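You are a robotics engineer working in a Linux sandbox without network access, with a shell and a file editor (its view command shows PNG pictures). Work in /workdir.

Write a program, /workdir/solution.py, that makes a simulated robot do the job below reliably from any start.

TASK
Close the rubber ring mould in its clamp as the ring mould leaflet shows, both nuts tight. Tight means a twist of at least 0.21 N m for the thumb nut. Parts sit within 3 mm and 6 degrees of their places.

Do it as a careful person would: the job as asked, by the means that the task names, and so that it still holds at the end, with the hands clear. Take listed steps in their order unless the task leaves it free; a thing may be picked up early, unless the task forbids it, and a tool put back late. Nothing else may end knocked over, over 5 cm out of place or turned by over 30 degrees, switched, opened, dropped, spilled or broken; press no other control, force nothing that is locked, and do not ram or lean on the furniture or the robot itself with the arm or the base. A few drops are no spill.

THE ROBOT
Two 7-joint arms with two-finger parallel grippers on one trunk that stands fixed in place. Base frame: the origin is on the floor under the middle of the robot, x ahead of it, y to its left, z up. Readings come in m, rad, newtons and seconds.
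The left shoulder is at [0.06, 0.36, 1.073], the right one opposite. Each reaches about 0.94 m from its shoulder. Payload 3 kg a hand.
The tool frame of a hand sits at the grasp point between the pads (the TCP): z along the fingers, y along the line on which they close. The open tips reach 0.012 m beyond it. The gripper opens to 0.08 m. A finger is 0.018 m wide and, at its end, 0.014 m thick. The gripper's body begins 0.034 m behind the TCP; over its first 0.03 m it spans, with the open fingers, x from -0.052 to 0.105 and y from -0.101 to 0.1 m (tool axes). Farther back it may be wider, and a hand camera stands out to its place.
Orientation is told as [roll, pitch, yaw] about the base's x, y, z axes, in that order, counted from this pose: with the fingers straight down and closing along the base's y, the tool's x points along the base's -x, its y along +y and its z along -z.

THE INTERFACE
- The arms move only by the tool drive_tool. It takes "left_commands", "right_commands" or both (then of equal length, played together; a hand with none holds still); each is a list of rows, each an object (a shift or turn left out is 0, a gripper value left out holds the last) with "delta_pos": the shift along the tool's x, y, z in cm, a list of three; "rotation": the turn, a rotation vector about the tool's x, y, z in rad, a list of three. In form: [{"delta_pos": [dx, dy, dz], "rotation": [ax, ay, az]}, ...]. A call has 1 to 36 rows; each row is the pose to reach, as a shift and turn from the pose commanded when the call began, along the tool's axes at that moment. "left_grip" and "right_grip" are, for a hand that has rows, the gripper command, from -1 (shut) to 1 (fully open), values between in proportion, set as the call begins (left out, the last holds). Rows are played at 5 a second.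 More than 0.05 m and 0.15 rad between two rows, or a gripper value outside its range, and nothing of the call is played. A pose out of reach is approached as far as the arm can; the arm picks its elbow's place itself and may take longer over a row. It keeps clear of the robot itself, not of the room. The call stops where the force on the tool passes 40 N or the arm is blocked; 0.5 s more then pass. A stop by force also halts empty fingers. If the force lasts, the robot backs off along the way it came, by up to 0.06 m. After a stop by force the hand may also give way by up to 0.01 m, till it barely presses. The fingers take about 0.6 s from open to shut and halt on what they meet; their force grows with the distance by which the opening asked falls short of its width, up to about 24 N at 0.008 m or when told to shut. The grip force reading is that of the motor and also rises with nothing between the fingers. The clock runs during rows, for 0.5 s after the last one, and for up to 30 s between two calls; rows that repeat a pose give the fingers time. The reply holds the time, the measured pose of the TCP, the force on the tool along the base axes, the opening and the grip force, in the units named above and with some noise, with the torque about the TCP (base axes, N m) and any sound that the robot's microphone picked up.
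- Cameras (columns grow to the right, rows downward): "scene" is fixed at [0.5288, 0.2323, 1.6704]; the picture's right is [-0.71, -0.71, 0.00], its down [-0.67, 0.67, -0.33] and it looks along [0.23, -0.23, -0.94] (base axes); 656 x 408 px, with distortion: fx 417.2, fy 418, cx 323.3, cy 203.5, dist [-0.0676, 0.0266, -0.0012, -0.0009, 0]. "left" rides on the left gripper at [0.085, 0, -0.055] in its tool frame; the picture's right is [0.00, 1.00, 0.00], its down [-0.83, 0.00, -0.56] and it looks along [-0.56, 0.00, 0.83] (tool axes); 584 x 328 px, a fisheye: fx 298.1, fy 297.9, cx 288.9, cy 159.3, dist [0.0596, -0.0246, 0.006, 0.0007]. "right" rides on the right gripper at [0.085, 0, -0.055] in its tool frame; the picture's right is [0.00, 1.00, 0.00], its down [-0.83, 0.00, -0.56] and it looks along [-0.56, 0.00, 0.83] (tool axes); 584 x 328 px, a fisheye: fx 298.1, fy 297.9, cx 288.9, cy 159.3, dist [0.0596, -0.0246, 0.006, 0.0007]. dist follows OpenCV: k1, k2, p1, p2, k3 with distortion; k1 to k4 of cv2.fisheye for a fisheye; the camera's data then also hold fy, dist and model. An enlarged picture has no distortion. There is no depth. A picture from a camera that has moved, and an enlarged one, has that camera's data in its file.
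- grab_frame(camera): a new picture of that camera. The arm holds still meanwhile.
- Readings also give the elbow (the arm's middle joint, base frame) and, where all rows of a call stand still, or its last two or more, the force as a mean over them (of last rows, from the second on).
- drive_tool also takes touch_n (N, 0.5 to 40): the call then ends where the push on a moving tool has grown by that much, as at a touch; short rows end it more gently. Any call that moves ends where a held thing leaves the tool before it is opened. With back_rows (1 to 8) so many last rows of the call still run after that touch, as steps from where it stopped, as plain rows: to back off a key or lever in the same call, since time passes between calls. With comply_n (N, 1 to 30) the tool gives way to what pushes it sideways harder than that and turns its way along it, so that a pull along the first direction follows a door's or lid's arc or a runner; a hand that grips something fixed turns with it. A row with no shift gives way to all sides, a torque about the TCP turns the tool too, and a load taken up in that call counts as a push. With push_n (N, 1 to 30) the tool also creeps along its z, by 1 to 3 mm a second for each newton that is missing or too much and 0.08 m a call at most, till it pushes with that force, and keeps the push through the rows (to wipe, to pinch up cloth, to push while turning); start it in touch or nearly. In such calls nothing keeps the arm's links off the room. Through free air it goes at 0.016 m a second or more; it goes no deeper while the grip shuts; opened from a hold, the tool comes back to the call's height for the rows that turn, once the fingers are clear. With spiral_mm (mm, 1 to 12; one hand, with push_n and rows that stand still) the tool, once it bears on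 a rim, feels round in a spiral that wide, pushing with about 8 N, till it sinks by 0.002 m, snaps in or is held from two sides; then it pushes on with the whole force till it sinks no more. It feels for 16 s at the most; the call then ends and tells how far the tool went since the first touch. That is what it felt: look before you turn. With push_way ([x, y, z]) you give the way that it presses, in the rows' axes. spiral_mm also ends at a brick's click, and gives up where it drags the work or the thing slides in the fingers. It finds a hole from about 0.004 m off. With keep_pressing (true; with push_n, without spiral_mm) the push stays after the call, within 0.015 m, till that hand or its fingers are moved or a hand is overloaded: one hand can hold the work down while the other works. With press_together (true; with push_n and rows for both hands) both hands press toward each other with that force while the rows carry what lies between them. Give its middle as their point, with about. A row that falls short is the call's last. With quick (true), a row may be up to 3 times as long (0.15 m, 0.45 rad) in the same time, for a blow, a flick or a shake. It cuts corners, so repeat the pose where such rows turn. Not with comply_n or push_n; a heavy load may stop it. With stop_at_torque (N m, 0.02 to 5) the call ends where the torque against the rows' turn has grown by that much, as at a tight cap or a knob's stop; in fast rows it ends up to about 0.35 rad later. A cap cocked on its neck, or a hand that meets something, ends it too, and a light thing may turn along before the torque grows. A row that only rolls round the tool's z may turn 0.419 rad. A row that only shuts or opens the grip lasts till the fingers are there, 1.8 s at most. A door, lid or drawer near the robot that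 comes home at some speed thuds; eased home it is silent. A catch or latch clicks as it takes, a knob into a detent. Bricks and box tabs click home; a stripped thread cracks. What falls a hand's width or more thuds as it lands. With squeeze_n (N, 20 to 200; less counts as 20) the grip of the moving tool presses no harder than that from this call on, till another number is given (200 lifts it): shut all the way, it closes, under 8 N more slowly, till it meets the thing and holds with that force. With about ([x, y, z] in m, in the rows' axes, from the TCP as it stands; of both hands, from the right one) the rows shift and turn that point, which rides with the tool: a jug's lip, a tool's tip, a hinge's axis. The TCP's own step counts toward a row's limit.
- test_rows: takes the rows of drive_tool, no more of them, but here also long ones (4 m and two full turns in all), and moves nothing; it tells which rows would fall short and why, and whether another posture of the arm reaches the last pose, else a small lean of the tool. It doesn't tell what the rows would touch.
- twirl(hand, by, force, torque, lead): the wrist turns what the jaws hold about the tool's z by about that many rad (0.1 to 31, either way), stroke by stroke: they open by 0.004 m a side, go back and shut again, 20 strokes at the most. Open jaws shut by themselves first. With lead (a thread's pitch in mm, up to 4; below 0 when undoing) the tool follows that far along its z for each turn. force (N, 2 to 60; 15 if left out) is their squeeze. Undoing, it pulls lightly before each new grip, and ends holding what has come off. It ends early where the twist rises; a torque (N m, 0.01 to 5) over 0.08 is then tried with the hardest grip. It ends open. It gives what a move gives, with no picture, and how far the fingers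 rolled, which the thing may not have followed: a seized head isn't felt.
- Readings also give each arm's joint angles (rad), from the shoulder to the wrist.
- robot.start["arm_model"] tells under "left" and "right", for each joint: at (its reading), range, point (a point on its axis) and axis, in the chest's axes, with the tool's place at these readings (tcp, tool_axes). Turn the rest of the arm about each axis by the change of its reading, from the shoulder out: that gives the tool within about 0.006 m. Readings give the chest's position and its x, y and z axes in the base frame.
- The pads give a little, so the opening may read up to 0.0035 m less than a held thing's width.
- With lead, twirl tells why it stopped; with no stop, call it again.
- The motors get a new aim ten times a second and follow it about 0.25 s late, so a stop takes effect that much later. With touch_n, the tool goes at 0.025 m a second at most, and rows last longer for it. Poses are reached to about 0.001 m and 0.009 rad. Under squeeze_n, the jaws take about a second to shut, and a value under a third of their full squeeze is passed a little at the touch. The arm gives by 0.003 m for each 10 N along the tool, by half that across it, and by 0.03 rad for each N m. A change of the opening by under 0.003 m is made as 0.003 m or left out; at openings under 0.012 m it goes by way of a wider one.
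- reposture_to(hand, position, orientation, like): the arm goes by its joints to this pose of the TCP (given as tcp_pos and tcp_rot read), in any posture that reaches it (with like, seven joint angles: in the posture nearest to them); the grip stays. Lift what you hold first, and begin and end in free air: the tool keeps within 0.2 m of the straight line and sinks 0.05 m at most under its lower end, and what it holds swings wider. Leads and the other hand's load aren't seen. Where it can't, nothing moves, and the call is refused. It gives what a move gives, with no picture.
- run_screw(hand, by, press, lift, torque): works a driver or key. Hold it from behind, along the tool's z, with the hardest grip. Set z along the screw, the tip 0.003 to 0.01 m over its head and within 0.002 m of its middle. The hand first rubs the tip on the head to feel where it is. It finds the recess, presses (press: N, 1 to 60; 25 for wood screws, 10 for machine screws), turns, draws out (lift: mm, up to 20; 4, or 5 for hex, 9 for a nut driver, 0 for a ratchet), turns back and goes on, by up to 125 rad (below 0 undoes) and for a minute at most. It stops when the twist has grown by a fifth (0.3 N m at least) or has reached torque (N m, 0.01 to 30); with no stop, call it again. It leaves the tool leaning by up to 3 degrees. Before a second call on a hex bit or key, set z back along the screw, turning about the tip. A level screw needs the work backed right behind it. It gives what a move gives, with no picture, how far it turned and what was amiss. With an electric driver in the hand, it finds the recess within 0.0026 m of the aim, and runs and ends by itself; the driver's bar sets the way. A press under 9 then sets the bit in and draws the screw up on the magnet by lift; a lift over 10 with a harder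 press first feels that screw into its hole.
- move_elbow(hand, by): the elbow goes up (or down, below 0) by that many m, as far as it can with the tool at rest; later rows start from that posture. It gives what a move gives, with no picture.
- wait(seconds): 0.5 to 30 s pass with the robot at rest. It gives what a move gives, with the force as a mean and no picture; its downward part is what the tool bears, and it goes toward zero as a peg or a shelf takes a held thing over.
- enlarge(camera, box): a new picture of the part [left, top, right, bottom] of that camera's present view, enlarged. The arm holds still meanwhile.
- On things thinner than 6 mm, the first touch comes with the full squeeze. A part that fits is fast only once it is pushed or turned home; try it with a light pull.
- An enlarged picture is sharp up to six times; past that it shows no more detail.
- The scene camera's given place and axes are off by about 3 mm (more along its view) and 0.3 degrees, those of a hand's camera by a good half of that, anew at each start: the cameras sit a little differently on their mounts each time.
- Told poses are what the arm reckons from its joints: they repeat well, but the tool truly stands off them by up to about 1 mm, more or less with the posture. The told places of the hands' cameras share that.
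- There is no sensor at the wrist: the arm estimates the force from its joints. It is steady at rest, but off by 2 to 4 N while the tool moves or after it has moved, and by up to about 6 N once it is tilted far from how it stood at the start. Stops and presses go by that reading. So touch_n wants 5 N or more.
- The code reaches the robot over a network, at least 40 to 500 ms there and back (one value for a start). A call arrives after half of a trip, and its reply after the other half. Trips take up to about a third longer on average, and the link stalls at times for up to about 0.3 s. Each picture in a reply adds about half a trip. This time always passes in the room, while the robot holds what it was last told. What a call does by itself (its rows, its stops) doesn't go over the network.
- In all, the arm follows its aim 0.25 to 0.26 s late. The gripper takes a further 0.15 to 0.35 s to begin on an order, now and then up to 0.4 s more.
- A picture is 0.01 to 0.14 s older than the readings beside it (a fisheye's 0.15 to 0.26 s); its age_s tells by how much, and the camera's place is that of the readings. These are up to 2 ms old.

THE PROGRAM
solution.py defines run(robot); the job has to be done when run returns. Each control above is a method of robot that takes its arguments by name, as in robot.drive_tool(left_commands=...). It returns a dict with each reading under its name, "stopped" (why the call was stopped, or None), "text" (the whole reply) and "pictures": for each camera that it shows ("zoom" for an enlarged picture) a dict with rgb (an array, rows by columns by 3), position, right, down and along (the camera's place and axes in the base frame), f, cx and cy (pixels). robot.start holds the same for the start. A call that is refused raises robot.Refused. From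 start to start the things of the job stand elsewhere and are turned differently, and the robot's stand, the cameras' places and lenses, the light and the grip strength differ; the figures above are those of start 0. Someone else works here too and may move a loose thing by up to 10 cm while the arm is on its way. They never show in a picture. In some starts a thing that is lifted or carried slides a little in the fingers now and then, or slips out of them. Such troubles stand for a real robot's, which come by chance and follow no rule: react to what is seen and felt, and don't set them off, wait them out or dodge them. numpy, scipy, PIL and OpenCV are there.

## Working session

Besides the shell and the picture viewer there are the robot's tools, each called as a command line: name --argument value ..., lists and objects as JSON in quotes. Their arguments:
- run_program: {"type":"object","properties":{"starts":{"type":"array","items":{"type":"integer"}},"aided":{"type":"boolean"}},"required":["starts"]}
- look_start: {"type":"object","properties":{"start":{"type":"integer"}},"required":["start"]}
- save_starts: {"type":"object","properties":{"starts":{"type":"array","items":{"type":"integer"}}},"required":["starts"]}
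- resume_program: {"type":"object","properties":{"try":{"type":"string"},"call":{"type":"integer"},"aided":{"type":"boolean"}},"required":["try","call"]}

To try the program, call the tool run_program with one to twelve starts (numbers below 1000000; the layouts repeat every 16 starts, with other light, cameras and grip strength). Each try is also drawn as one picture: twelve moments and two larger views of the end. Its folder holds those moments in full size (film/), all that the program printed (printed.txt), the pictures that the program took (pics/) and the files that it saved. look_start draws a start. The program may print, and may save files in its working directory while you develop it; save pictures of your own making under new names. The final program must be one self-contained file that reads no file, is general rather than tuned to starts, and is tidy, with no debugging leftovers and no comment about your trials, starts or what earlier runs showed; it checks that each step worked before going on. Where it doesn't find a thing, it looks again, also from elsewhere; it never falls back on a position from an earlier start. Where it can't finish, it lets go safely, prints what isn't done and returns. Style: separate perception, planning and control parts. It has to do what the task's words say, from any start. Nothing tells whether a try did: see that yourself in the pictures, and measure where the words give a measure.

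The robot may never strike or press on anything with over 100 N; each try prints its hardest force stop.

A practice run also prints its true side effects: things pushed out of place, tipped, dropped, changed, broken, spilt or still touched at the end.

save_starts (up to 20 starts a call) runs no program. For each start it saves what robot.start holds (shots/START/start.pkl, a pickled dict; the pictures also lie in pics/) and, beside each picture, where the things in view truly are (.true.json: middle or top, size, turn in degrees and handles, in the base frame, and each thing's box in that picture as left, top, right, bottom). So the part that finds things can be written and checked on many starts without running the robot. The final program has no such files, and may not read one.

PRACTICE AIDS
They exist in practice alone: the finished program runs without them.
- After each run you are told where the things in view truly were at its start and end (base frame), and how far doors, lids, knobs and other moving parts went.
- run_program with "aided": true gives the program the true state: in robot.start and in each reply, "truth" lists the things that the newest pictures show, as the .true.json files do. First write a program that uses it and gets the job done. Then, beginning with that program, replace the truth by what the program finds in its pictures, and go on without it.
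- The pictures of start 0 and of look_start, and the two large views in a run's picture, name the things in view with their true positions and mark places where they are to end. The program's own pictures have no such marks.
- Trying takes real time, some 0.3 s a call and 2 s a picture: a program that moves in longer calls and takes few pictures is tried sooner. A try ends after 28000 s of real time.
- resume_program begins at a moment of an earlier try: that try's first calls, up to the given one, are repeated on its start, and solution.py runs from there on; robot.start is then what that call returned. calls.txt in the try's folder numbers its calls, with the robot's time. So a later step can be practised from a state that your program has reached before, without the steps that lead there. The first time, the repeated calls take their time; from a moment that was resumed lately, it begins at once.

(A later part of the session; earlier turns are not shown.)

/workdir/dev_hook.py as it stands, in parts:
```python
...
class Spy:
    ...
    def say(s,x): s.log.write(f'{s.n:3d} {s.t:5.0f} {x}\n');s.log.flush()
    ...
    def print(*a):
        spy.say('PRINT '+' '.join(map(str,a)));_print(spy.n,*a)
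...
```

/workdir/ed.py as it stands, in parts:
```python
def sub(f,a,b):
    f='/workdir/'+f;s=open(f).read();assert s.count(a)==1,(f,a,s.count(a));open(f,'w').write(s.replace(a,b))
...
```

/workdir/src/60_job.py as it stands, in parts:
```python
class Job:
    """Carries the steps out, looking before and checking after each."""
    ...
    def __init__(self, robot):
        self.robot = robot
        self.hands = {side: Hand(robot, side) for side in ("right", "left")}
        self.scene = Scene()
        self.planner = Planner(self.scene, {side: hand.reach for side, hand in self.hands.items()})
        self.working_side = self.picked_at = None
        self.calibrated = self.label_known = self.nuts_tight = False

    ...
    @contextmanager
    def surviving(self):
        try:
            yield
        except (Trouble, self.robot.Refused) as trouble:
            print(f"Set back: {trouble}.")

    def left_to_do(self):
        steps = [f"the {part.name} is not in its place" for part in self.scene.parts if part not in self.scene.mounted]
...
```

```bash
cd /workdir; cat /tmp/p.py; cat dev_hook.py; cat build.sh; cat resume.py
```

```text
import sys; sys.path.insert(0,'/workdir')
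from dl import *
def scene_of(s):
    T=truth(s);sc=Scene();_,sc.clutter,sc.bare=pickle.load(open(f'/tmp/sc{s}.pkl','rb'));sc.table=.74
    for t in [sc.clamp]+sc.parts:
        k=[i for i,(a,b) in enumerate(T) if a is t.shape][0];t.pose=T.pop(k)[1]
    d=pickle.load(open(f'shots/{s}/start.pkl','rb'))
    return sc,Planner(sc,{k:Reach(d['arm_model'][k],np.array(d['chest position'])) for k in('left','right')})
def fmt(m):
    t=m.thing.pose@m.grip
    return f"{m.thing.name[:3]}:{m.side[0]}{'' if m.place.host else '>'+str((m.place.pose[:2,3]-m.thing.position[:2]).round(2))+str(round(wrapped(yaw_of(m.place.pose)-yaw_of(m.thing.pose)),1))}{'t%.2f'%(np.pi-lean_of(t)) if np.pi-lean_of(t)>.01 else ''} {m.cost:.1f}"
if __name__=='__main__':
  for s in range(int(sys.argv[1]),int(sys.argv[2])):
    sc,P=scene_of(s);t0=time.time();o=[]
    try:
        m=P.clamp_move()
        if m: o.append(fmt(m));sc.clamp.pose=m.place.pose
        while len(sc.mounted)<8 and len(o)<16:
            m=P.next_move()
            if isinstance(m,Drag): o.append(f'DRAG {m.thing.name} {m.side} {m.shift} t{np.pi-lean_of(m.start):.2f} {m.cost:.1f}');m.thing.pose=shifted(m.thing.pose,m.shift);continue
            o.append(fmt(m));m.thing.pose=m.place.pose
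            if m.place.host: sc.mounted.append(m.thing)
    except Trouble as e: o.append(str(e))
    print(s,' | '.join(o),round(time.time()-t0,1))


# ---------------- dev ----------------
import pickle, traceback, time, json
np.set_printoptions(precision=1, suppress=True, linewidth=200)
TN={'yellow mould half':'yellow mould half','pink mould half':'pink mould half','pressure plate':'pressure plate','clamp':'mould clamp','slim core':'slim brass core','stout core':'stout brass core','sprue bush':'brass sprue bush','thumb nut':'thumb nut'}
class Spy:
    def __init__(s,robot):
        s.r=robot;s.start=robot.start;s.Refused=robot.Refused;s.n=0;s.truth=robot.start.get('truth');s.t=0;s.log=open('log.txt','w')
    def __getattr__(s,name):
        f=getattr(s.r,name)
        def call(**k):
            r=f(**k);s.n+=1
            if r.get('truth'): s.truth=r['truth']
            s.t=r.get('time',s.t)
            if name!='enlarge':
                side=k.get('hand') or ('left' if 'left_commands' in k else 'right')
                opt={a:(round(b,2) if isinstance(b,float) else b) for a,b in k.items() if 'commands' not in a and a!='push_way'}
                g=lambda n:np.array(r.get(f'{side}_{n}',0))
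                tail=' '.join(l for l in r['text'].split('\n') if not l.startswith(('left_','right_','chest','time','stops so far')) and 'joints allow' not in l)[:400].replace('the force on the tool changed by as much as was asked','TOUCH').split('; the commanded pose now')[0]
                s.say(f"  {name} {side[0]} n={len(k.get(side+'_commands',[]))} {opt} p={g('tcp_pos')*1e3} F={g('contact_force')} Mz={g('moment')[2] if g('moment').size>1 else 0:.2f} w={g('gripper_width')*1e3:.1f} j3={g('joint angles')[2]:.2f} j7={g('joint angles')[6]:.2f} ez={g('elbow')[2]:.2f} | {tail}")
            return r
        return call
    def say(s,x): s.log.write(f'{s.n:3d} {s.t:5.0f} {x}\n');s.log.flush()
def terr(spy,shape,pose):
    c=[t for t in (spy.truth or []) if t['name']==TN[shape.name]]
    if not c: return ''
    mid=transform(pose,UP*(0.036 if shape.name=='clamp' else shape.height/2))
    t=min(c,key=lambda t:np.linalg.norm(np.array(t['centre'])-mid))
    return f"err={(mid-t['centre'])*1e3} {np.degrees(wrapped(yaw_of(pose)-np.radians(t['yaw']),2*np.pi if shape.name=='clamp' else shape.period)) if shape.period else 0:.1f}"
VIEWS=[]
def install(spy):
    global fit_pose
    _fit=fit_pose
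    def fit(views,shape,pose,leeway,others=(),*a,**k):
        p,s=_fit(views,shape,pose,leeway,others,*a,**k)
        if not QUIET: 
            spy.say(f"    fit {shape.name} v{len(views)} sup={s:.2f} d={pose_difference(p,pose)[:3]*1e3} r={np.degrees(pose_difference(p,pose)[3:])} {terr(spy,shape,p)}")
            VIEWS.append((spy.n,views[-1],shape,pose,p,s,list(others)))
        return p,s
    fit_pose=fit
    def wrap(cls,name,quiet=False,show=lambda *a:''):
        f=getattr(cls,name)
        def g(self,*a,**k):
            if quiet: QUIET.append(1)
            else: spy.say(f'{name} {show(*a)}')
            try: r=f(self,*a,**k)
            finally:
                if quiet: QUIET.pop()
            if quiet: spy.say(f'{name} -> {[t.name for t in r] if isinstance(r,list) else r}')
            return r
        setattr(cls,name,g)
    wrap(Scene,'survey',True);wrap(Scene,'label_share',True);wrap(Job,'calibrate',True)
    _ml=Job.measure_load
    def ml(self,hand,place):
        b=hand.pose@hand.load_pose;_ml(self,hand,place);a=hand.pose@hand.load_pose
        spy.say(f'    MEAS slid={pose_difference(a,b)[:3]*1e3} off={pose_difference(a,place.pose)[:3]*1e3} r={np.degrees(pose_difference(a,place.pose)[3:])}')
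    Job.measure_load=ml
    _fp=Scene.find_in_place
    def fp(self,thing,place,view):
        k=len(VIEWS);r=_fp(self,thing,place,view)
        spy.say(f"    INPLACE {thing.name} {r} mounted={thing in self.mounted} {[(round((v[4][2,3]-place.pose[2,3])*1e3,1),round(v[5],2)) for v in VIEWS[k:k+4]]}");return r
    Scene.find_in_place=fp
    _id=Scene.identify
    def idf(self,view,spot,suspect):
        QUIET.append(1);r=_id(self,view,spot,suspect);QUIET.pop()
        spy.say(f"    IDENT {suspect.name} {r} {[(t.name,t.position*1e3,round(np.degrees(lean_of(t.pose))),terr(spy,t.shape,t.pose)) for t in self.loose if t.shape.is_round and t.pose is not None]}");return r
    Scene.identify=idf
    _st=Scene.set_table
    def st(self,z): spy.say(f'    TABLE {self.table*1e3:.1f} -> {z*1e3:.1f}');_st(self,z)
    Scene.set_table=st
    _fm=fit_mount
    def fm(*a):
        r=_fm(*a);spy.say(f'    MOUNT {r[0][:3,3]*1e3} {np.degrees(rotation_vector(r[0]))*10} z={r[1][2,3]*1e3:.1f} sup={r[2]:.2f}');return r
    globals()['fit_mount']=fm
    _un=Scene.update_nut
    def un(self,nut,view):
        QUIET.append(1);ok=_un(self,nut,view);QUIET.pop()
        p,s=fit_pose([view],NUT,nut.pose,ON_STUD,self.bodies_near(nut.position,[nut]))
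        spy.say(f"    NUT ok={ok} play={self.play_under(nut)*1e3:.2f} {[(t['name'][:5],t['foot_top_z'],t['tilt'],t['yaw']) for t in (spy.truth or []) if ('nut' in t['name'] or 'plate' in t['name']) and t['centre'][2]>.78]}")
        return ok
    Scene.update_nut=un
    wrap(Job,'carry_out',show=lambda m:f"{m.thing.name} {m.side} cost={m.cost:.1f} host={m.place.host and m.place.host.name} tilt={[round(np.pi-lean_of(t),2) for t in m.tools]}")
    for n in('drag','slide','press_from_above','line_up','push_home','let_go','read_label','run_down','fasten','put_back','tighten','withdraw'):
        if hasattr(Job,n): wrap(Job,n,show=lambda *a:' '.join(str(x) for x in a if isinstance(x,Exception)))
QUIET=[]
def dump():
    out=[]
    for n,v,sh,p0,p,s,o in VIEWS:
        out.append(dict(n=n,jpg=cv2.imencode('.jpg',v.rgb,[1,92])[1],f=v.focal,c=v.centre,camera=v.camera,name=sh.name,p0=p0,p=p,s=s,
            px=v.project(transform(p,visible_edges(v,sh,p,o)[:,:3])).astype(np.float32)))
    pickle.dump(out,open('fits.pkl','wb'))
STATES={};RESUME=None
def things(job): return [job.scene.clamp]+job.scene.parts
def checkpoint(job,spy,start):
    sc=job.scene;T=things(job)
    STATES[spy.n]=dict(poses=[t.pose for t in T],mounted=[T.index(t) for t in sc.mounted],table=sc.table,clutter=sc.clutter.astype(np.float16),bare=np.packbits(sc.bare),
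        mounts={s:h.mount_error for s,h in job.hands.items()},flags={k:v for k,v in vars(job).items() if isinstance(v,(bool,str,int,float))},start=start)
def restore(job,st,spy):
    sc=job.scene;T=things(job)
    for t,p in zip(T,st['poses']): t.pose=p
    sc.mounted=[T[i] for i in st['mounted']];sc.table=st['table'];sc.clutter=st['clutter'].astype(np.float32)
    sc.bare=np.unpackbits(st['bare']).reshape(Grid.SHAPE)>0
    for s,h in job.hands.items(): h.mount_error=st['mounts'][s];h.reading=spy.r.start
    vars(job).update(st['flags']);job.calibrated=True
def run(robot):
    global print
    import zlib,base64
    spy=Spy(robot);install(spy)
    _print=print
    def print(*a):
        spy.say('PRINT '+' '.join(map(str,a)));_print(spy.n,*a)
    if RESUME:
        spy.n,st=pickle.loads(zlib.decompress(base64.b64decode(RESUME)));start=st['start']
        spy.start=dict(start,pictures={s:dict(p,rgb=np.zeros((328,584,3),np.uint8)) for s,p in start['pictures'].items()})
    else:
        start={k:v for k,v in robot.start.items() if k not in('truth','pictures')}
        start['pictures']={s:{k:v for k,v in robot.start['pictures'][s].items() if k!='rgb'} for s in('left','right')}
    job=Job(spy)
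    for name in('carry_out','slide','fasten','drag','run_down','tighten'):
        def w(name=name,f=getattr(Job,name,None)):
            def g(self,*a,**k):
                checkpoint(self,spy,start);return f(self,*a,**k)
            return g
        if hasattr(Job,name): setattr(Job,name,w())
    try:
        if RESUME:
            restore(job,st,spy)
            _s=Job.survey;_g=Job.get_clear
            def skip(self): Job.survey=_s;Job.get_clear=_g
            Job.survey=skip;Job.get_clear=lambda self:None
        if 'experiment' in globals(): experiment(job,spy)
        else: job.run()
    except BaseException as e:
        spy.say(traceback.format_exc());print('EXC',repr(e))
        if job.scene.clutter is not None: checkpoint(job,spy,start)
    dump();open('states.z','wb').write(zlib.compress(pickle.dumps(STATES)))
#!/bin/bash
cd /workdir
cat src/*.py > solution.py
if [ "$1" != final ]; then cat dev_hook.py >> solution.py; fi
python -m py_compile solution.py
import sys,pickle,zlib,base64,glob
run,n=sys.argv[1],int(sys.argv[2])
S=pickle.loads(zlib.decompress(open(f'/workdir/runs/{run}/states.z','rb').read()));print(sorted(S))
src=''.join(open(f).read() for f in sorted(glob.glob('/workdir/src/*.py')))+open('/workdir/dev_hook.py').read()
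src+="\nRESUME=%r\n"%base64.b64encode(zlib.compress(pickle.dumps((n,S[n])))).decode()
for f in sys.argv[3:]: src+=open(f).read()
open('/workdir/solution.py','w').write(src)
```

```bash
cd /workdir; sed -i 's/return f"{m.thing.name\[:3\]}:/return f"{(chr(83)+chr(76)+chr(32)) if m.slides else str()}{m.thing.name[:3]}:/' /tmp/p.py; time (python /tmp/p.py 0 8 > /tmp/o0.txt & python /tmp/p.py 8 16 > /tmp/o1.txt; wait); cat /tmp/o0.txt /tmp/o1.txt
```

```text
0 SL cla:r>[-0.01 -0.03]2.2 21.1 | thu:r>[-0.04 -0.04]-0.8t0.20 5.4 | yel:r 2.6 | sto:l 0.3 | sli:lt0.20 1.9 | pin:l 2.2 | pre:r 0.3 | thu:r 0.3 | thu:r 0.3 | spr:rt0.20 1.8 9.3
1 SL cla:l>[-0.01  0.  ]0.0 3.4 | yel:l 2.4 | sto:l 0.0 | sli:l 0.0 | pin:r 0.2 | pre:r 0.1 | thu:l 0.0 | thu:l 0.0 | spr:r 0.0 6.1
2 yel:r 3.0 | sto:r 0.0 | sli:l 0.1 | pin:l 0.0 | pre:r 0.0 | thu:l 0.0 | thu:l 0.0 | spr:l 0.0 1.5
3 yel:l 2.6 | sto:r 0.0 | sli:l 0.0 | pin:r 0.0 | pre:l 2.2 | thu:r 0.0 | thu:l 0.0 | spr:r 0.0 1.3
4 yel:lt0.20 3.5 | sto:l 0.3 | sli:l 0.0 | pin:l 0.2 | pre:l 0.1 | thu:l 0.0 | thu:l 0.2 | spr:l 0.0 1.3
5 SL cla:r>[-0.06  0.  ]0.0 12.6 | sto:l>[-0.1  0. ]0.5t0.65 8.1 | yel:l 2.7 | sto:l 0.2 | sli:l 0.1 | pin:l 0.1 | pre:l 0.1 | thu:l 0.0 | thu:r 0.0 | spr:l 0.0 6.9
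6 SL cla:r>[-0.04 -0.01]1.8 9.2 | yel:r 2.5 | sto:r 0.0 | sli:r 0.0 | pin:r 0.6 | pre:r 0.0 | thu:r 0.0 | thu:r 0.0 | spr:lt0.35 3.8 6.7
7 yel:lt0.20 3.3 | sto:l 0.0 | sli:l 0.0 | pin:l 0.2 | pre:l 0.1 | thu:l 0.0 | thu:r 1.1 | spr:l 0.0 1.3
8 yel:l 2.5 | sto:l 0.0 | sli:l 0.1 | pin:lt0.35 7.8 | pre:l 0.0 | thu:l 0.0 | thu:r 0.0 | spr:r 0.0 2.0
9 pin:r>[0. 0.]0.8 2.3 | yel:l 2.3 | sto:l 0.0 | sli:lt0.20 2.6 | pin:r 1.9 | pre:l 0.1 | thu:l 0.1 | thu:l 2.6 | spr:l 0.0 2.6
10 yel:r 3.0 | sto:l 0.0 | sli:l 0.0 | pin:l 0.3 | pre:lt0.20 5.1 | thu:l 0.0 | thu:l 2.0 | spr:l 0.2 1.4
11 spr:l>[ 0.03 -0.04]0.0 0.9 | yel:l 2.8 | sto:l 0.0 | sli:l 0.0 | pin:r 0.1 | pre:l 0.0 | thu:r 0.0 | thu:l 0.0 | spr:l 0.0 2.6
12 DRAG pressure plate right [-0.04  0.   -0.  ] t0.35 2.5 | yel:r 2.4 | sto:r 0.0 | sli:r 0.1 | pin:r 0.2 | pre:r 0.0 | thu:r 0.0 | thu:r 0.0 | spr:r 0.0 2.2
13 thu:r>[-0.1  -0.09]0.3t0.35 5.2 | yel:lt0.20 3.0 | sto:l 0.0 | sli:l 0.0 | pin:r 0.3 | pre:r 0.0 | thu:r 0.0 | thu:l 0.0 | spr:l 0.0 2.6
14 yel:l 2.8 | sto:r 0.2 | sli:r 0.1 | pin:r 0.1 | pre:r 0.1 | thu:r 0.0 | thu:r 0.0 | spr:l 0.0 1.4
15 SL cla:r>[-0.03 -0.01]0.9 21.1 | yel:rt0.20 3.2 | sto:r 0.2 | sli:lt0.35 5.1 | pin:r 0.7 | pre:r 0.7 | thu:r 0.3 | thu:r 0.2 | spr:lt0.50 5.0 6.9
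real	0m36.401s
user	0m49.326s
sys	0m3.935s
```

```bash
cd /workdir; python - <<'E'
from ed import *
sub('src/60_job.py','''    def surviving(self):
        try:
            yield
        except (Trouble, self.robot.Refused) as trouble:
            print(f"Set back: {trouble}.")
''','''    def surviving(self):
        """Whatever goes wrong inside is reported, and the program goes on so as to get the hands clear."""
        try:
            yield
        except Exception as trouble:
            print(f"Set back: {trouble}.")
''')
sub('src/60_job.py','''        self.robot = robot
        self.hands =''','''        self.hands =''')
sub('dev_hook.py','''    _fm=fit_mount
''','''    _sv=Job.surviving
    @contextmanager
    def sv(self):
        with _sv(self):
            try: yield
            except Trouble: raise
            except Exception:
                spy.say(traceback.format_exc());print('UNEXPECTED');raise
    Job.surviving=sv
    _fm=fit_mount
''')
E
grep -n "self.robot" src/60_job.py; ./build.sh; cat lg.sh ev.sh pk.sh mv.sh
```

```text
#!/bin/bash
# usage: lg.sh run from-call [to-call]
awk -v a=$2 -v b=${3:-9999} '$1+0>=a && $1+0<=b && $1 ~ /^[0-9]+$/ || /Trouble|Lost|Error/' runs/$1/log.txt | sed "s/drive_tool //;s/ mould half//;s/'//g;s/  */ /g" | cut -c1-${W:-200}
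#!/bin/bash
# usage: ev.sh run [from] [to]
W=400 ./lg.sh $1 ${2:-0} ${3:-9999} | sed -E "s/stops so far: [0-9]+, the hardest at [0-9]+ N//" | grep -E "carry_out|IDENT|TABLE|repost|PRINT|NUT|twirl|spiral|drag|Error|survey -> \[[a-z]" | sed -E 's/hand: (right|left), //;s/, lead: 1.25//;s/F=[^|]*//;s/\(press, \[[^]]*\], /(/;s/\(thumb, \[([^,]*),[^]]*\], /(\1 /g;s/the twist at the wrist rose to the torque asked for/ROSE/;s/np.float64//;s/fingers rolled//;s/ n=0//' | cut -c1-${W:-150}
#!/bin/bash
W=400 ./lg.sh $1 ${2:-0} | grep -E "carry_out|PEEK|IDENT|INPLACE|PRINT|Error|repost|survey ->|TABLE|MOUNT" | sed -E 's/np.float64//g;s/array//g;s/, \(\[0.72, 0.14, 0.75\], 0\)//;s/\{hand.*\}//;s/F=.*j3/j3/' | cut -c1-${C:-130}
#!/bin/bash
W=300 ./lg.sh $1 $2 $3 | grep -v -E "grip: 1.0| fit " | sed -E 's/Mz=[^ ]* //;s/j3=[^|]*//;s/stopped in row//;s/\((left|right) hand\)//;s/stops so far: [0-9]+, the hardest at [0-9]+ N//' | cut -c1-${W:-150}
```

run_program --starts '[64,69,70,79]'

```text
start 64: the program ran to its end; ended at 1541 s after 465 calls; force stops 0; side effects: none; picture: runs/029_start64/film.png
truly, at the start (base frame, m): mould clamp middle [0.764, 0.002, 0.776], turned -3.0 degrees; yellow mould half middle [0.642, 0.108, 0.748], turned 103.0 degrees; pink mould half middle [0.736, 0.148, 0.748], turned -25.0 degrees; pressure plate middle [0.606, -0.031, 0.744], turned -93.0 degrees; slim brass core middle [0.758, 0.222, 0.751], turned -47.0 degrees; stout brass core middle [0.607, 0.304, 0.751], turned -114.0 degrees; brass sprue bush middle [0.835, -0.176, 0.757], turned 112.0 degrees; thumb nut middle [0.83, -0.106, 0.747], turned -139.0 degrees; thumb nut middle [0.584, -0.17, 0.747], turned -52.0 degrees; black case middle [0.68, 0.31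, 0.749], turned -94.0 degrees; white card box right front ear middle [0.633, 0.392, 0.741], turned to -0.0 degrees (shut 90.0, open 0.0); white card box inner wall middle [0.586, 0.5, 0.741], turned to 0.0 degrees (shut 90.0, open 0.0)
truly, at the end (base frame, m): mould clamp middle [0.744, -0.008, 0.776], turned -71.0 degrees; yellow mould half middle [0.745, -0.008, 0.76], turned -71.0 degrees; pink mould half middle [0.745, -0.009, 0.776], turned -71.0 degrees; pressure plate middle [0.745, -0.007, 0.788], turned -71.0 degrees; slim brass core middle [0.74, 0.008, 0.771], turned -39.0 degrees; stout brass core middle [0.75, -0.023, 0.771], turned -107.0 degrees; brass sprue bush middle [0.729, -0.014, 0.791], turned 119.0 degrees; thumb nut middle [0.762, -0.06, 0.799], turned 160.0 degrees; thumb nut middle [0.726, 0.045, 0.799], turned -77.0 degrees; white card box inner wall middle [0.586, 0.5, 0.741], turned to 0.0 degrees (shut 90.0, open 0.0); white card box wall top middle [0.61, 0.5, 0.741], turned to -0.0 degrees (shut 90.0, open 0.0); white card box front wall middle [0.635, 0.5, 0.741], turned to -0.0 degrees (shut 90.0, open 0.0); white card box left front ear middle [0.633, 0.608, 0.741], turned to -0.0 degrees (shut 90.0, open 0.0); white card box right front ear middle [0.633, 0.392, 0.741], turned to -0.0 degrees (shut 90.0, open 0.0)
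truly, parts that move: white card box right front ear turns from 90 (shut) to 0 (open) degrees: -0 at the start, -0 to -0 on the way, -0 at the end; white card box inner wall turns from 90 (shut) to 0 (open) degrees: 0 at the start, 0 to 0 on the way, 0 at the end; white card box wall top turns from 90 (shut) to 0 (open) degrees: -0 at the start, -0 to -0 on the way, -0 at the end; white card box front wall turns from 90 (shut) to 0 (open) degrees: -0 at the start, -0 to -0 on the way, -0 at the end; white card box left front ear turns from 90 (shut) to 0 (open) degrees: -0 at the start, -0 to -0 on the way, -0 at the end; white card box right side turns from 90 (shut) to 0 (open) degrees: 0 at the start, 0 to 0 on the way, 0 at the end; white card box right back ear turns from 90 (shut) to 0 (open) degrees: 0 at the start, 0 to 0 on the way, 0 at the end; white card box right lid wing turns from 90 (shut) to 0 (open) degrees: 0 at the start, 0 to 0 on the way, 0 at the end
44 Set back: the part slipped out of the fingers.
94 Set back: the yellow mould half is not where it was.
121 Set back: the clamp was not found.
146 Set back: the clamp was not found.
170 Set back: the clamp was not found.
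195 Set back: the clamp was not found.
215 Set back: the part slipped out of the fingers.
236 Set back: the part slipped out of the fingers.
465 The mould is closed and both nuts are tight.

start 69: the program ran to its end; ended at 1107 s after 278 calls; force stops 0; side effects: none; picture: runs/029_start69/film.png
truly, at the start (base frame, m): mould clamp middle [0.743, -0.032, 0.776], turned 165.0 degrees; yellow mould half middle [0.675, 0.309, 0.748], turned -71.0 degrees; pink mould half middle [0.706, 0.101, 0.748], turned 86.0 degrees; pressure plate middle [0.568, 0.151, 0.744], turned -78.0 degrees; slim brass core middle [0.747, 0.318, 0.751], turned -178.0 degrees; stout brass core middle [0.902, 0.154, 0.751], turned 166.0 degrees; brass sprue bush middle [0.642, 0.185, 0.757], turned -60.0 degrees; thumb nut middle [0.75, 0.214, 0.747], turned 41.0 degrees; thumb nut middle [0.6, -0.105, 0.747], turned 52.0 degrees; black case middle [0.68, 0.41, 0.749], turned -94.0 degrees; white card box right front ear middle [0.633, 0.492, 0.741], turned to -0.0 degrees (shut 90.0, open 0.0)
truly, at the end (base frame, m): mould clamp middle [0.688, -0.036, 0.776], turned 165.0 degrees; yellow mould half middle [0.688, -0.037, 0.76], turned 165.0 degrees; pink mould half middle [0.689, -0.036, 0.776], turned 165.0 degrees; pressure plate middle [0.687, -0.036, 0.788], turned -16.0 degrees; slim brass core middle [0.705, -0.041, 0.771], turned -179.0 degrees; stout brass core middle [0.673, -0.032, 0.771], turned -164.0 degrees; brass sprue bush middle [0.693, -0.02, 0.789], turned -60.0 degrees; thumb nut middle [0.634, -0.021, 0.799], turned -30.0 degrees; thumb nut middle [0.741, -0.051, 0.799], turned -14.0 degrees; white card box inner wall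 middle [0.586, 0.6, 0.741], turned to 0.0 degrees (shut 90.0, open 0.0); white card box wall top middle [0.61, 0.6, 0.741], turned to -0.0 degrees (shut 90.0, open 0.0); white card box right front ear middle [0.633, 0.492, 0.741], turned to -0.0 degrees (shut 90.0, open 0.0); white card box front wall middle [0.635, 0.6, 0.741], turned to -0.0 degrees (shut 90.0, open 0.0); black case middle [0.68, 0.41, 0.749], turned -94.0 degrees
truly, parts that move: white card box right front ear turns from 90 (shut) to 0 (open) degrees: -0 at the start, -0 to -0 on the way, -0 at the end; white card box inner wall turns from 90 (shut) to 0 (open) degrees: 0 at the start, 0 to 0 on the way, 0 at the end; white card box wall top turns from 90 (shut) to 0 (open) degrees: -0 at the start, -0 to -0 on the way, -0 at the end; white card box front wall turns from 90 (shut) to 0 (open) degrees: -0 at the start, -0 to -0 on the way, -0 at the end; white card box right side turns from 90 (shut) to 0 (open) degrees: 0 at the start, 0 to 0 on the way, 0 at the end; white card box right back ear turns from 90 (shut) to 0 (open) degrees: 0 at the start, 0 to 0 on the way, 0 at the end; white card box right lid wing turns from 90 (shut) to 0 (open) degrees: 0 at the start, 0 to 0 on the way, 0 at the end
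278 The mould is closed and both nuts are tight.

start 70: the program ran to its end; ended at 1196 s after 295 calls; force stops 0; side effects: none; picture: runs/029_start70/film.png
truly, at the start (base frame, m): mould clamp middle [0.759, -0.02, 0.776], turned -164.0 degrees; yellow mould half middle [0.795, -0.171, 0.748], turned -78.0 degrees; pink mould half middle [0.602, -0.073, 0.748], turned 81.0 degrees; pressure plate middle [0.513, -0.064, 0.744], turned 102.0 degrees; slim brass core middle [0.578, 0.089, 0.751], turned 96.0 degrees; stout brass core middle [0.642, 0.057, 0.751], turned 145.0 degrees; brass sprue bush middle [0.87, 0.13, 0.757], turned -90.0 degrees; thumb nut middle [0.711, -0.238, 0.747], turned -47.0 degrees; thumb nut middle [0.545, -0.212, 0.747], turned -30.0 degrees; black case middle [0.63, 0.26, 0.749], turned -94.0 degrees; orange case middle [0.72, 0.255, 0.749], turned -82.0 degrees; white card box right front ear middle [0.583, 0.342, 0.741], turned to -0.0 degrees (shut 90.0, open 0.0); bush block middle [0.77, 0.09, 0.75], turned -90.0 degrees; white card box right side middle [0.668, 0.342, 0.741], turned to 0.0 degrees (shut 90.0, open 0.0); white card box right back ear middle [0.751, 0.342, 0.741], turned to 0.0 degrees (shut 90.0, open 0.0); white card box front wall middle [0.585, 0.45, 0.741], turned to -0.0 degrees (shut 90.0, open 0.0)
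truly, at the end (base frame, m): mould clamp middle [0.718, -0.013, 0.776], turned -85.0 degrees; yellow mould half middle [0.719, -0.013, 0.76], turned -85.0 degrees; pink mould half middle [0.719, -0.013, 0.776], turned -85.0 degrees; pressure plate middle [0.719, -0.014, 0.788], turned 95.0 degrees; slim brass core middle [0.718, 0.004, 0.771], turned 105.0 degrees; stout brass core middle [0.721, -0.028, 0.771], turned -164.0 degrees; brass sprue bush middle [0.703, -0.015, 0.789], turned -86.0 degrees; thumb nut middle [0.723, -0.069, 0.799], turned -115.0 degrees; thumb nut middle [0.713, 0.043, 0.799], turned -39.0 degrees; white card box inner wall middle [0.536, 0.45, 0.741], turned to 0.0 degrees (shut 90.0, open 0.0); white card box wall top middle [0.56, 0.45, 0.741], turned to -0.0 degrees (shut 90.0, open 0.0); white card box left front ear middle [0.583, 0.558, 0.741], turned to -0.0 degrees (shut 90.0, open 0.0); white card box front wall middle [0.585, 0.45, 0.741], turned to -0.0 degrees (shut 90.0, open 0.0); white card box right front ear middle [0.583, 0.342, 0.741], turned to -0.0 degrees (shut 90.0, open 0.0); red case middle [0.63, 0.64, 0.749], turned -85.0 degrees; white card box middle [0.668, 0.45, 0.741], turned -90.0 degrees
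truly, parts that move: white card box right front ear turns from 90 (shut) to 0 (open) degrees: -0 at the start, -0 to -0 on the way, -0 at the end; white card box right side turns from 90 (shut) to 0 (open) degrees: 0 at the start, 0 to 0 on the way, 0 at the end; white card box right back ear turns from 90 (shut) to 0 (open) degrees: 0 at the start, 0 to 0 on the way, 0 at the end; white card box front wall turns from 90 (shut) to 0 (open) degrees: -0 at the start, -0 to -0 on the way, -0 at the end; white card box inner wall turns from 90 (shut) to 0 (open) degrees: 0 at the start, 0 to 0 on the way, 0 at the end; white card box wall top turns from 90 (shut) to 0 (open) degrees: -0 at the start, -0 to -0 on the way, -0 at the end; white card box left front ear turns from 90 (shut) to 0 (open) degrees: -0 at the start, -0 to -0 on the way, -0 at the end; white card box right lid wing turns from 90 (shut) to 0 (open) degrees: 0 at the start, 0 to 0 on the way, 0 at the end
48 Set back: the part slipped out of the fingers.
295 The mould is closed and both nuts are tight.

start 79: the program ran to its end; ended at 1205 s after 300 calls; force stops 0; side effects: none; picture: runs/029_start79/film.png
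truly, at the start (base frame, m): mould clamp middle [0.801, -0.061, 0.776], turned 52.0 degrees; yellow mould half middle [0.626, 0.18, 0.748], turned 99.0 degrees; pink mould half middle [0.695, -0.216, 0.748], turned -60.0 degrees; pressure plate middle [0.666, -0.065, 0.744], turned -96.0 degrees; slim brass core middle [0.793, 0.178, 0.751], turned 157.0 degrees; stout brass core middle [0.577, 0.042, 0.751], turned 163.0 degrees; brass sprue bush middle [0.875, 0.102, 0.757], turned 117.0 degrees; thumb nut middle [0.589, -0.033, 0.747], turned 140.0 degrees; thumb nut middle [0.654, 0.086, 0.747], turned 113.0 degrees; black case middle [0.68, 0.26, 0.749], turned -94.0 degrees; white card box right front ear middle [0.633, 0.342, 0.741], turned to -0.0 degrees (shut 90.0, open 0.0); orange case middle [0.77, 0.255, 0.749], turned -82.0 degrees; white card box right side middle [0.718, 0.342, 0.741], turned to 0.0 degrees (shut 90.0, open 0.0); bush block middle [0.82, 0.09, 0.75], turned -90.0 degrees; white card box inner wall middle [0.586, 0.45, 0.741], turned to 0.0 degrees (shut 90.0, open 0.0); white card box wall top middle [0.61, 0.45, 0.741], turned to -0.0 degrees (shut 90.0, open 0.0)
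truly, at the end (base frame, m): mould clamp middle [0.768, -0.034, 0.776], turned 97.0 degrees; yellow mould half middle [0.769, -0.034, 0.76], turned 97.0 degrees; pink mould half middle [0.769, -0.034, 0.776], turned 97.0 degrees; pressure plate middle [0.769, -0.035, 0.788], turned -83.0 degrees; slim brass core middle [0.771, -0.051, 0.771], turned 152.0 degrees; stout brass core middle [0.767, -0.018, 0.771], turned 153.0 degrees; brass sprue bush middle [0.787, -0.032, 0.789], turned 125.0 degrees; thumb nut middle [0.775, -0.09, 0.799], turned 76.0 degrees; thumb nut middle [0.761, 0.021, 0.799], turned 58.0 degrees; white card box inner wall middle [0.586, 0.45, 0.741], turned to 0.0 degrees (shut 90.0, open 0.0); white card box wall top middle [0.61, 0.45, 0.741], turned to -0.0 degrees (shut 90.0, open 0.0); white card box left front ear middle [0.633, 0.558, 0.741], turned to -0.0 degrees (shut 90.0, open 0.0); white card box front wall middle [0.635, 0.45, 0.741], turned to -0.0 degrees (shut 90.0, open 0.0); white card box right front ear middle [0.633, 0.342, 0.741], turned to -0.0 degrees (shut 90.0, open 0.0)
truly, parts that move: white card box right front ear turns from 90 (shut) to 0 (open) degrees: -0 at the start, -0 to -0 on the way, -0 at the end; white card box right side turns from 90 (shut) to 0 (open) degrees: 0 at the start, 0 to 0 on the way, 0 at the end; white card box inner wall turns from 90 (shut) to 0 (open) degrees: 0 at the start, 0 to 0 on the way, 0 at the end; white card box wall top turns from 90 (shut) to 0 (open) degrees: -0 at the start, -0 to -0 on the way, -0 at the end; white card box left front ear turns from 90 (shut) to 0 (open) degrees: -0 at the start, -0 to -0 on the way, -0 at the end; white card box front wall turns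 from 90 (shut) to 0 (open) degrees: -0 at the start, -0 to -0 on the way, -0 at the end; white card box right back ear turns from 90 (shut) to 0 (open) degrees: 0 at the start, 0 to 0 on the way, 0 at the end; white card box right lid wing turns from 90 (shut) to 0 (open) degrees: 0 at the start, 0 to 0 on the way, 0 at the end
60 Set back: the clamp is not where it was.
300 The mould is closed and both nuts are tight.
```

```bash
cd /workdir; W=170 ./mv.sh 029_start64 30 100
```

```text
 36 98 MOUNT [-1.3 0.9 -1.5] [-0. -0.9 -0.1] z=740.0 sup=0.98
 36 98 MOUNT [-1.2 1. -1.7] [ 0. -1. -0.1] z=740.0 sup=0.69
 36 98 calibrate -> None
 36 98 slide 
 37 108 l n=14 {left_grip: 0.75} p=[758. 4.6 846.7] F=[0.2 0.3 0.4] w=70.1 | 
 39 111 l n=9 {} p=[755.5 1.8 775.8] F=[0.1 0.5 0.1] w=70.1 | 
 40 113 l n=4 {touch_n: 7.0} p=[754.8 2. 765.2] F=[ 1.1 1.4 -0.9] w=70.1 | 
 41 114 l n=1 {left_grip: -1.0} p=[754.9 2.5 765.2] F=[-0.1 1.2 -1.2] w=62.0 | 
 42 123 l n=36 {} p=[752.3 12.4 766.1] F=[-5.5 0.5 0.2] w=54.9 | 
 42 123 let_go 
 43 124 l n=1 {left_grip: 0.75} p=[753.9 11.7 766.9] F=[-2.3 -3.1 1.4] w=69.8 | 
 44 126 l n=8 {} p=[754. 12.7 810.7] F=[-1.4 -0.6 -1. ] w=69.8 | 
 44 126 PRINT Set back: the part slipped out of the fingers.
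 45 128 l n=1 {left_grip: 0.95} p=[754. 12.7 810.7] F=[-1.3 -0.6 -0.9] w=77.8 | 
 46 130 l n=7 {} p=[754.5 12.5 844.9] F=[-0.5 0.3 1. ] w=77.8 | 
 48 137 reposture_to l n=0 {hand: left, position: [0.3801, 0.5, 1.073], orientation: [0.0, 0.0, 0.0], like: [-0.41, -0.5, 0.0, 2.5, 0.0, 1.1, -0.41]} p=[ 379.9 499.8 1073
 57 153 survey -> []
 57 153 read_label 
 59 166 label_share -> 1.0
 59 166 carry_out thumb nut right cost=4.4 host=None tilt=[0.2, 0.2]
 61 176 r n=20 {right_grip: -0.07} p=[ 831.5 -105.7 804.5] F=[ 0.1 0.5 -2.2] w=36.6 | 
 63 178 r n=4 {} p=[ 829.9 -105.9 775.7] F=[ 0.4 0.7 -1.2] w=36.6 | 
 64 180 r n=6 {touch_n: 7.0} p=[ 829.7 -106.1 758.7] F=[ 1.4 -0.3 0.6] w=36.6 | 
 65 181 r n=1 {right_grip: -1.0} p=[ 829.6 -106.2 758.3] F=[1.1 0.3 0.3] w=29.1 | 
 65 181 line_up 
 66 183 r n=4 {} p=[ 829.7 -105.8 773.2] F=[ 0.3 -0.4 -0.1] w=29.1 | 
 67 186 r n=12 {} p=[ 756.4 -151.7 772.6] F=[-0.5 0.5 -1.9] w=29.1 | 
 68 186 MEAS slid=[0.1 0.2 0. ] off=[-0.2 -0.1 14.8] r=[0.2 0.1 0.4]
 68 186 push_home 
 69 187 r n=3 {} p=[ 756.4 -151.8 763.7] F=[ 1.2 -0.4 0.3] w=29.1 | 
 70 189 r n=4 {touch_n: 7.0} p=[ 756.7 -151.5 758.2] F=[ 0.8 0.6 -1.5] w=29.1 |  4 : TOUCH
 70 189 let_go 
 71 190 r n=1 {right_grip: -0.07} p=[ 756.7 -151.3 758.2] F=[ 1. 0.9 -2. ] w=37.2 | 
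 72 193 r n=8 {} p=[ 757. -152. 803.3] F=[1.7 0. 0.6] w=37.2 | 
 72 193 carry_out yellow right cost=4.8 host=clamp tilt=[0.2, 0.2]
 73 197 r n=18 {right_grip: 0.45} p=[641.1 112.8 805.8] F=[ 0.7 -2.1 -0.5] w=58.3 | 
 75 200 r n=7 {} p=[640.5 114.4 775.8] F=[ 2. 0. -0.1] w=58.3 | 
 76 201 r n=5 {touch_n: 7.0} p=[640.3 113.6 760.2] F=[-1.1 0.7 -0.1] w=58.3 | 
 77 204 r n=1 {right_grip: -1.0} p=[640.4 113.6 760.4] F=[-1.2 0.4 0.1] w=48.0 | 
 77 204 line_up 
 78 205 r n=4 {} p=[640.6 113.6 775.2] F=[-1.2 -0.5 -2.3] w=48.0 | 
 79 212 r n=32 {} p=[706.5 -67.3 822.5] F=[ 0.4 1.2 -2.2] w=48.0 | 
 81 215 r n=10 {} p=[752.5 -19.8 791.9] F=[ 0.4 -0.2 -2.5] w=48.0 | 
 82 215 MEAS slid=[-0.2 -0.1 -0. ] off=[-0.5 -0.3 19.5] r=[-0.2 -0.4 -0.1]
 82 215 push_home 
 83 217 r n=3 {} p=[753.3 -20.3 782.8] F=[ 0.6 0. -0.8] w=48.0 | 
 84 218 r n=5 {touch_n: 7.0} p=[753.2 -18.7 776.6] F=[ 0.7 -0.8 0.1] w=48.0 |  4 : TOUCH
 85 220 r n=5 {push_n: 12.0} p=[753.7 -19.3 774. ] F=[-4.8 -4.3 11.7] w=48.0 | 
 86 220 MEAS slid=[-0.1 1.2 0.6] off=[0.5 1.7 2.3] r=[3.5 1. 0.1]
 86 220 let_go 
 87 222 r n=1 {right_grip: 0.45} p=[753.7 -19.3 773.9] F=[-0.3 -0.3 0.8] w=58.0 | 
 88 224 r n=8 {} p=[753.6 -19.2 812.2] F=[ 2.3 -1.4 -1.3] w=58.0 | 
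 89 225 r n=3 {} p=[753.3 -19.5 818.5] F=[-1.7 1.9 0.5] w=58.0 | 
 90 225 INPLACE yellow False mounted=False [(np.float64(1.2), 0.46), (np.float64(2.8), 0.49), (np.float64(2.9), 0.47)]
 92 230 INPLACE yellow True mounted=False [(np.float64(3.1), 0.72), (np.float64(3.2), 0.72), (np.float64(3.2), 0.71)]
 92 230 carry_out yellow right cost=2.9 host=clamp tilt=[0.0, 0.0]
 93 235 r n=16 {right_grip: 0.45} p=[752.8 -20.5 818.3] F=[-0.2 -0.3 -0.4] w=58.0 | 
 94 235 PRINT Set back: the yellow is not where it was.
 95 236 r n=1 {right_grip: 0.65} p=[752.8 -20.5 818.4] F=[-0.2 -0.3 -0.4] w=66.0 | 
 96 238 r n=4 {} p=[752.4 -20.3 844.4] F=[ 0.1 -1.7 -1.5] w=66.0 | 
 98 244 reposture_to r n=0 {hand: right, position: [0.3801, -0.5, 1.073], orientation: [0.0, 0.0, 0.0], like: [-0.41, -0.5, 0.0, 2.5, 0.0, 1.1, -0.41]} p=[ 380. -499.7 10
```

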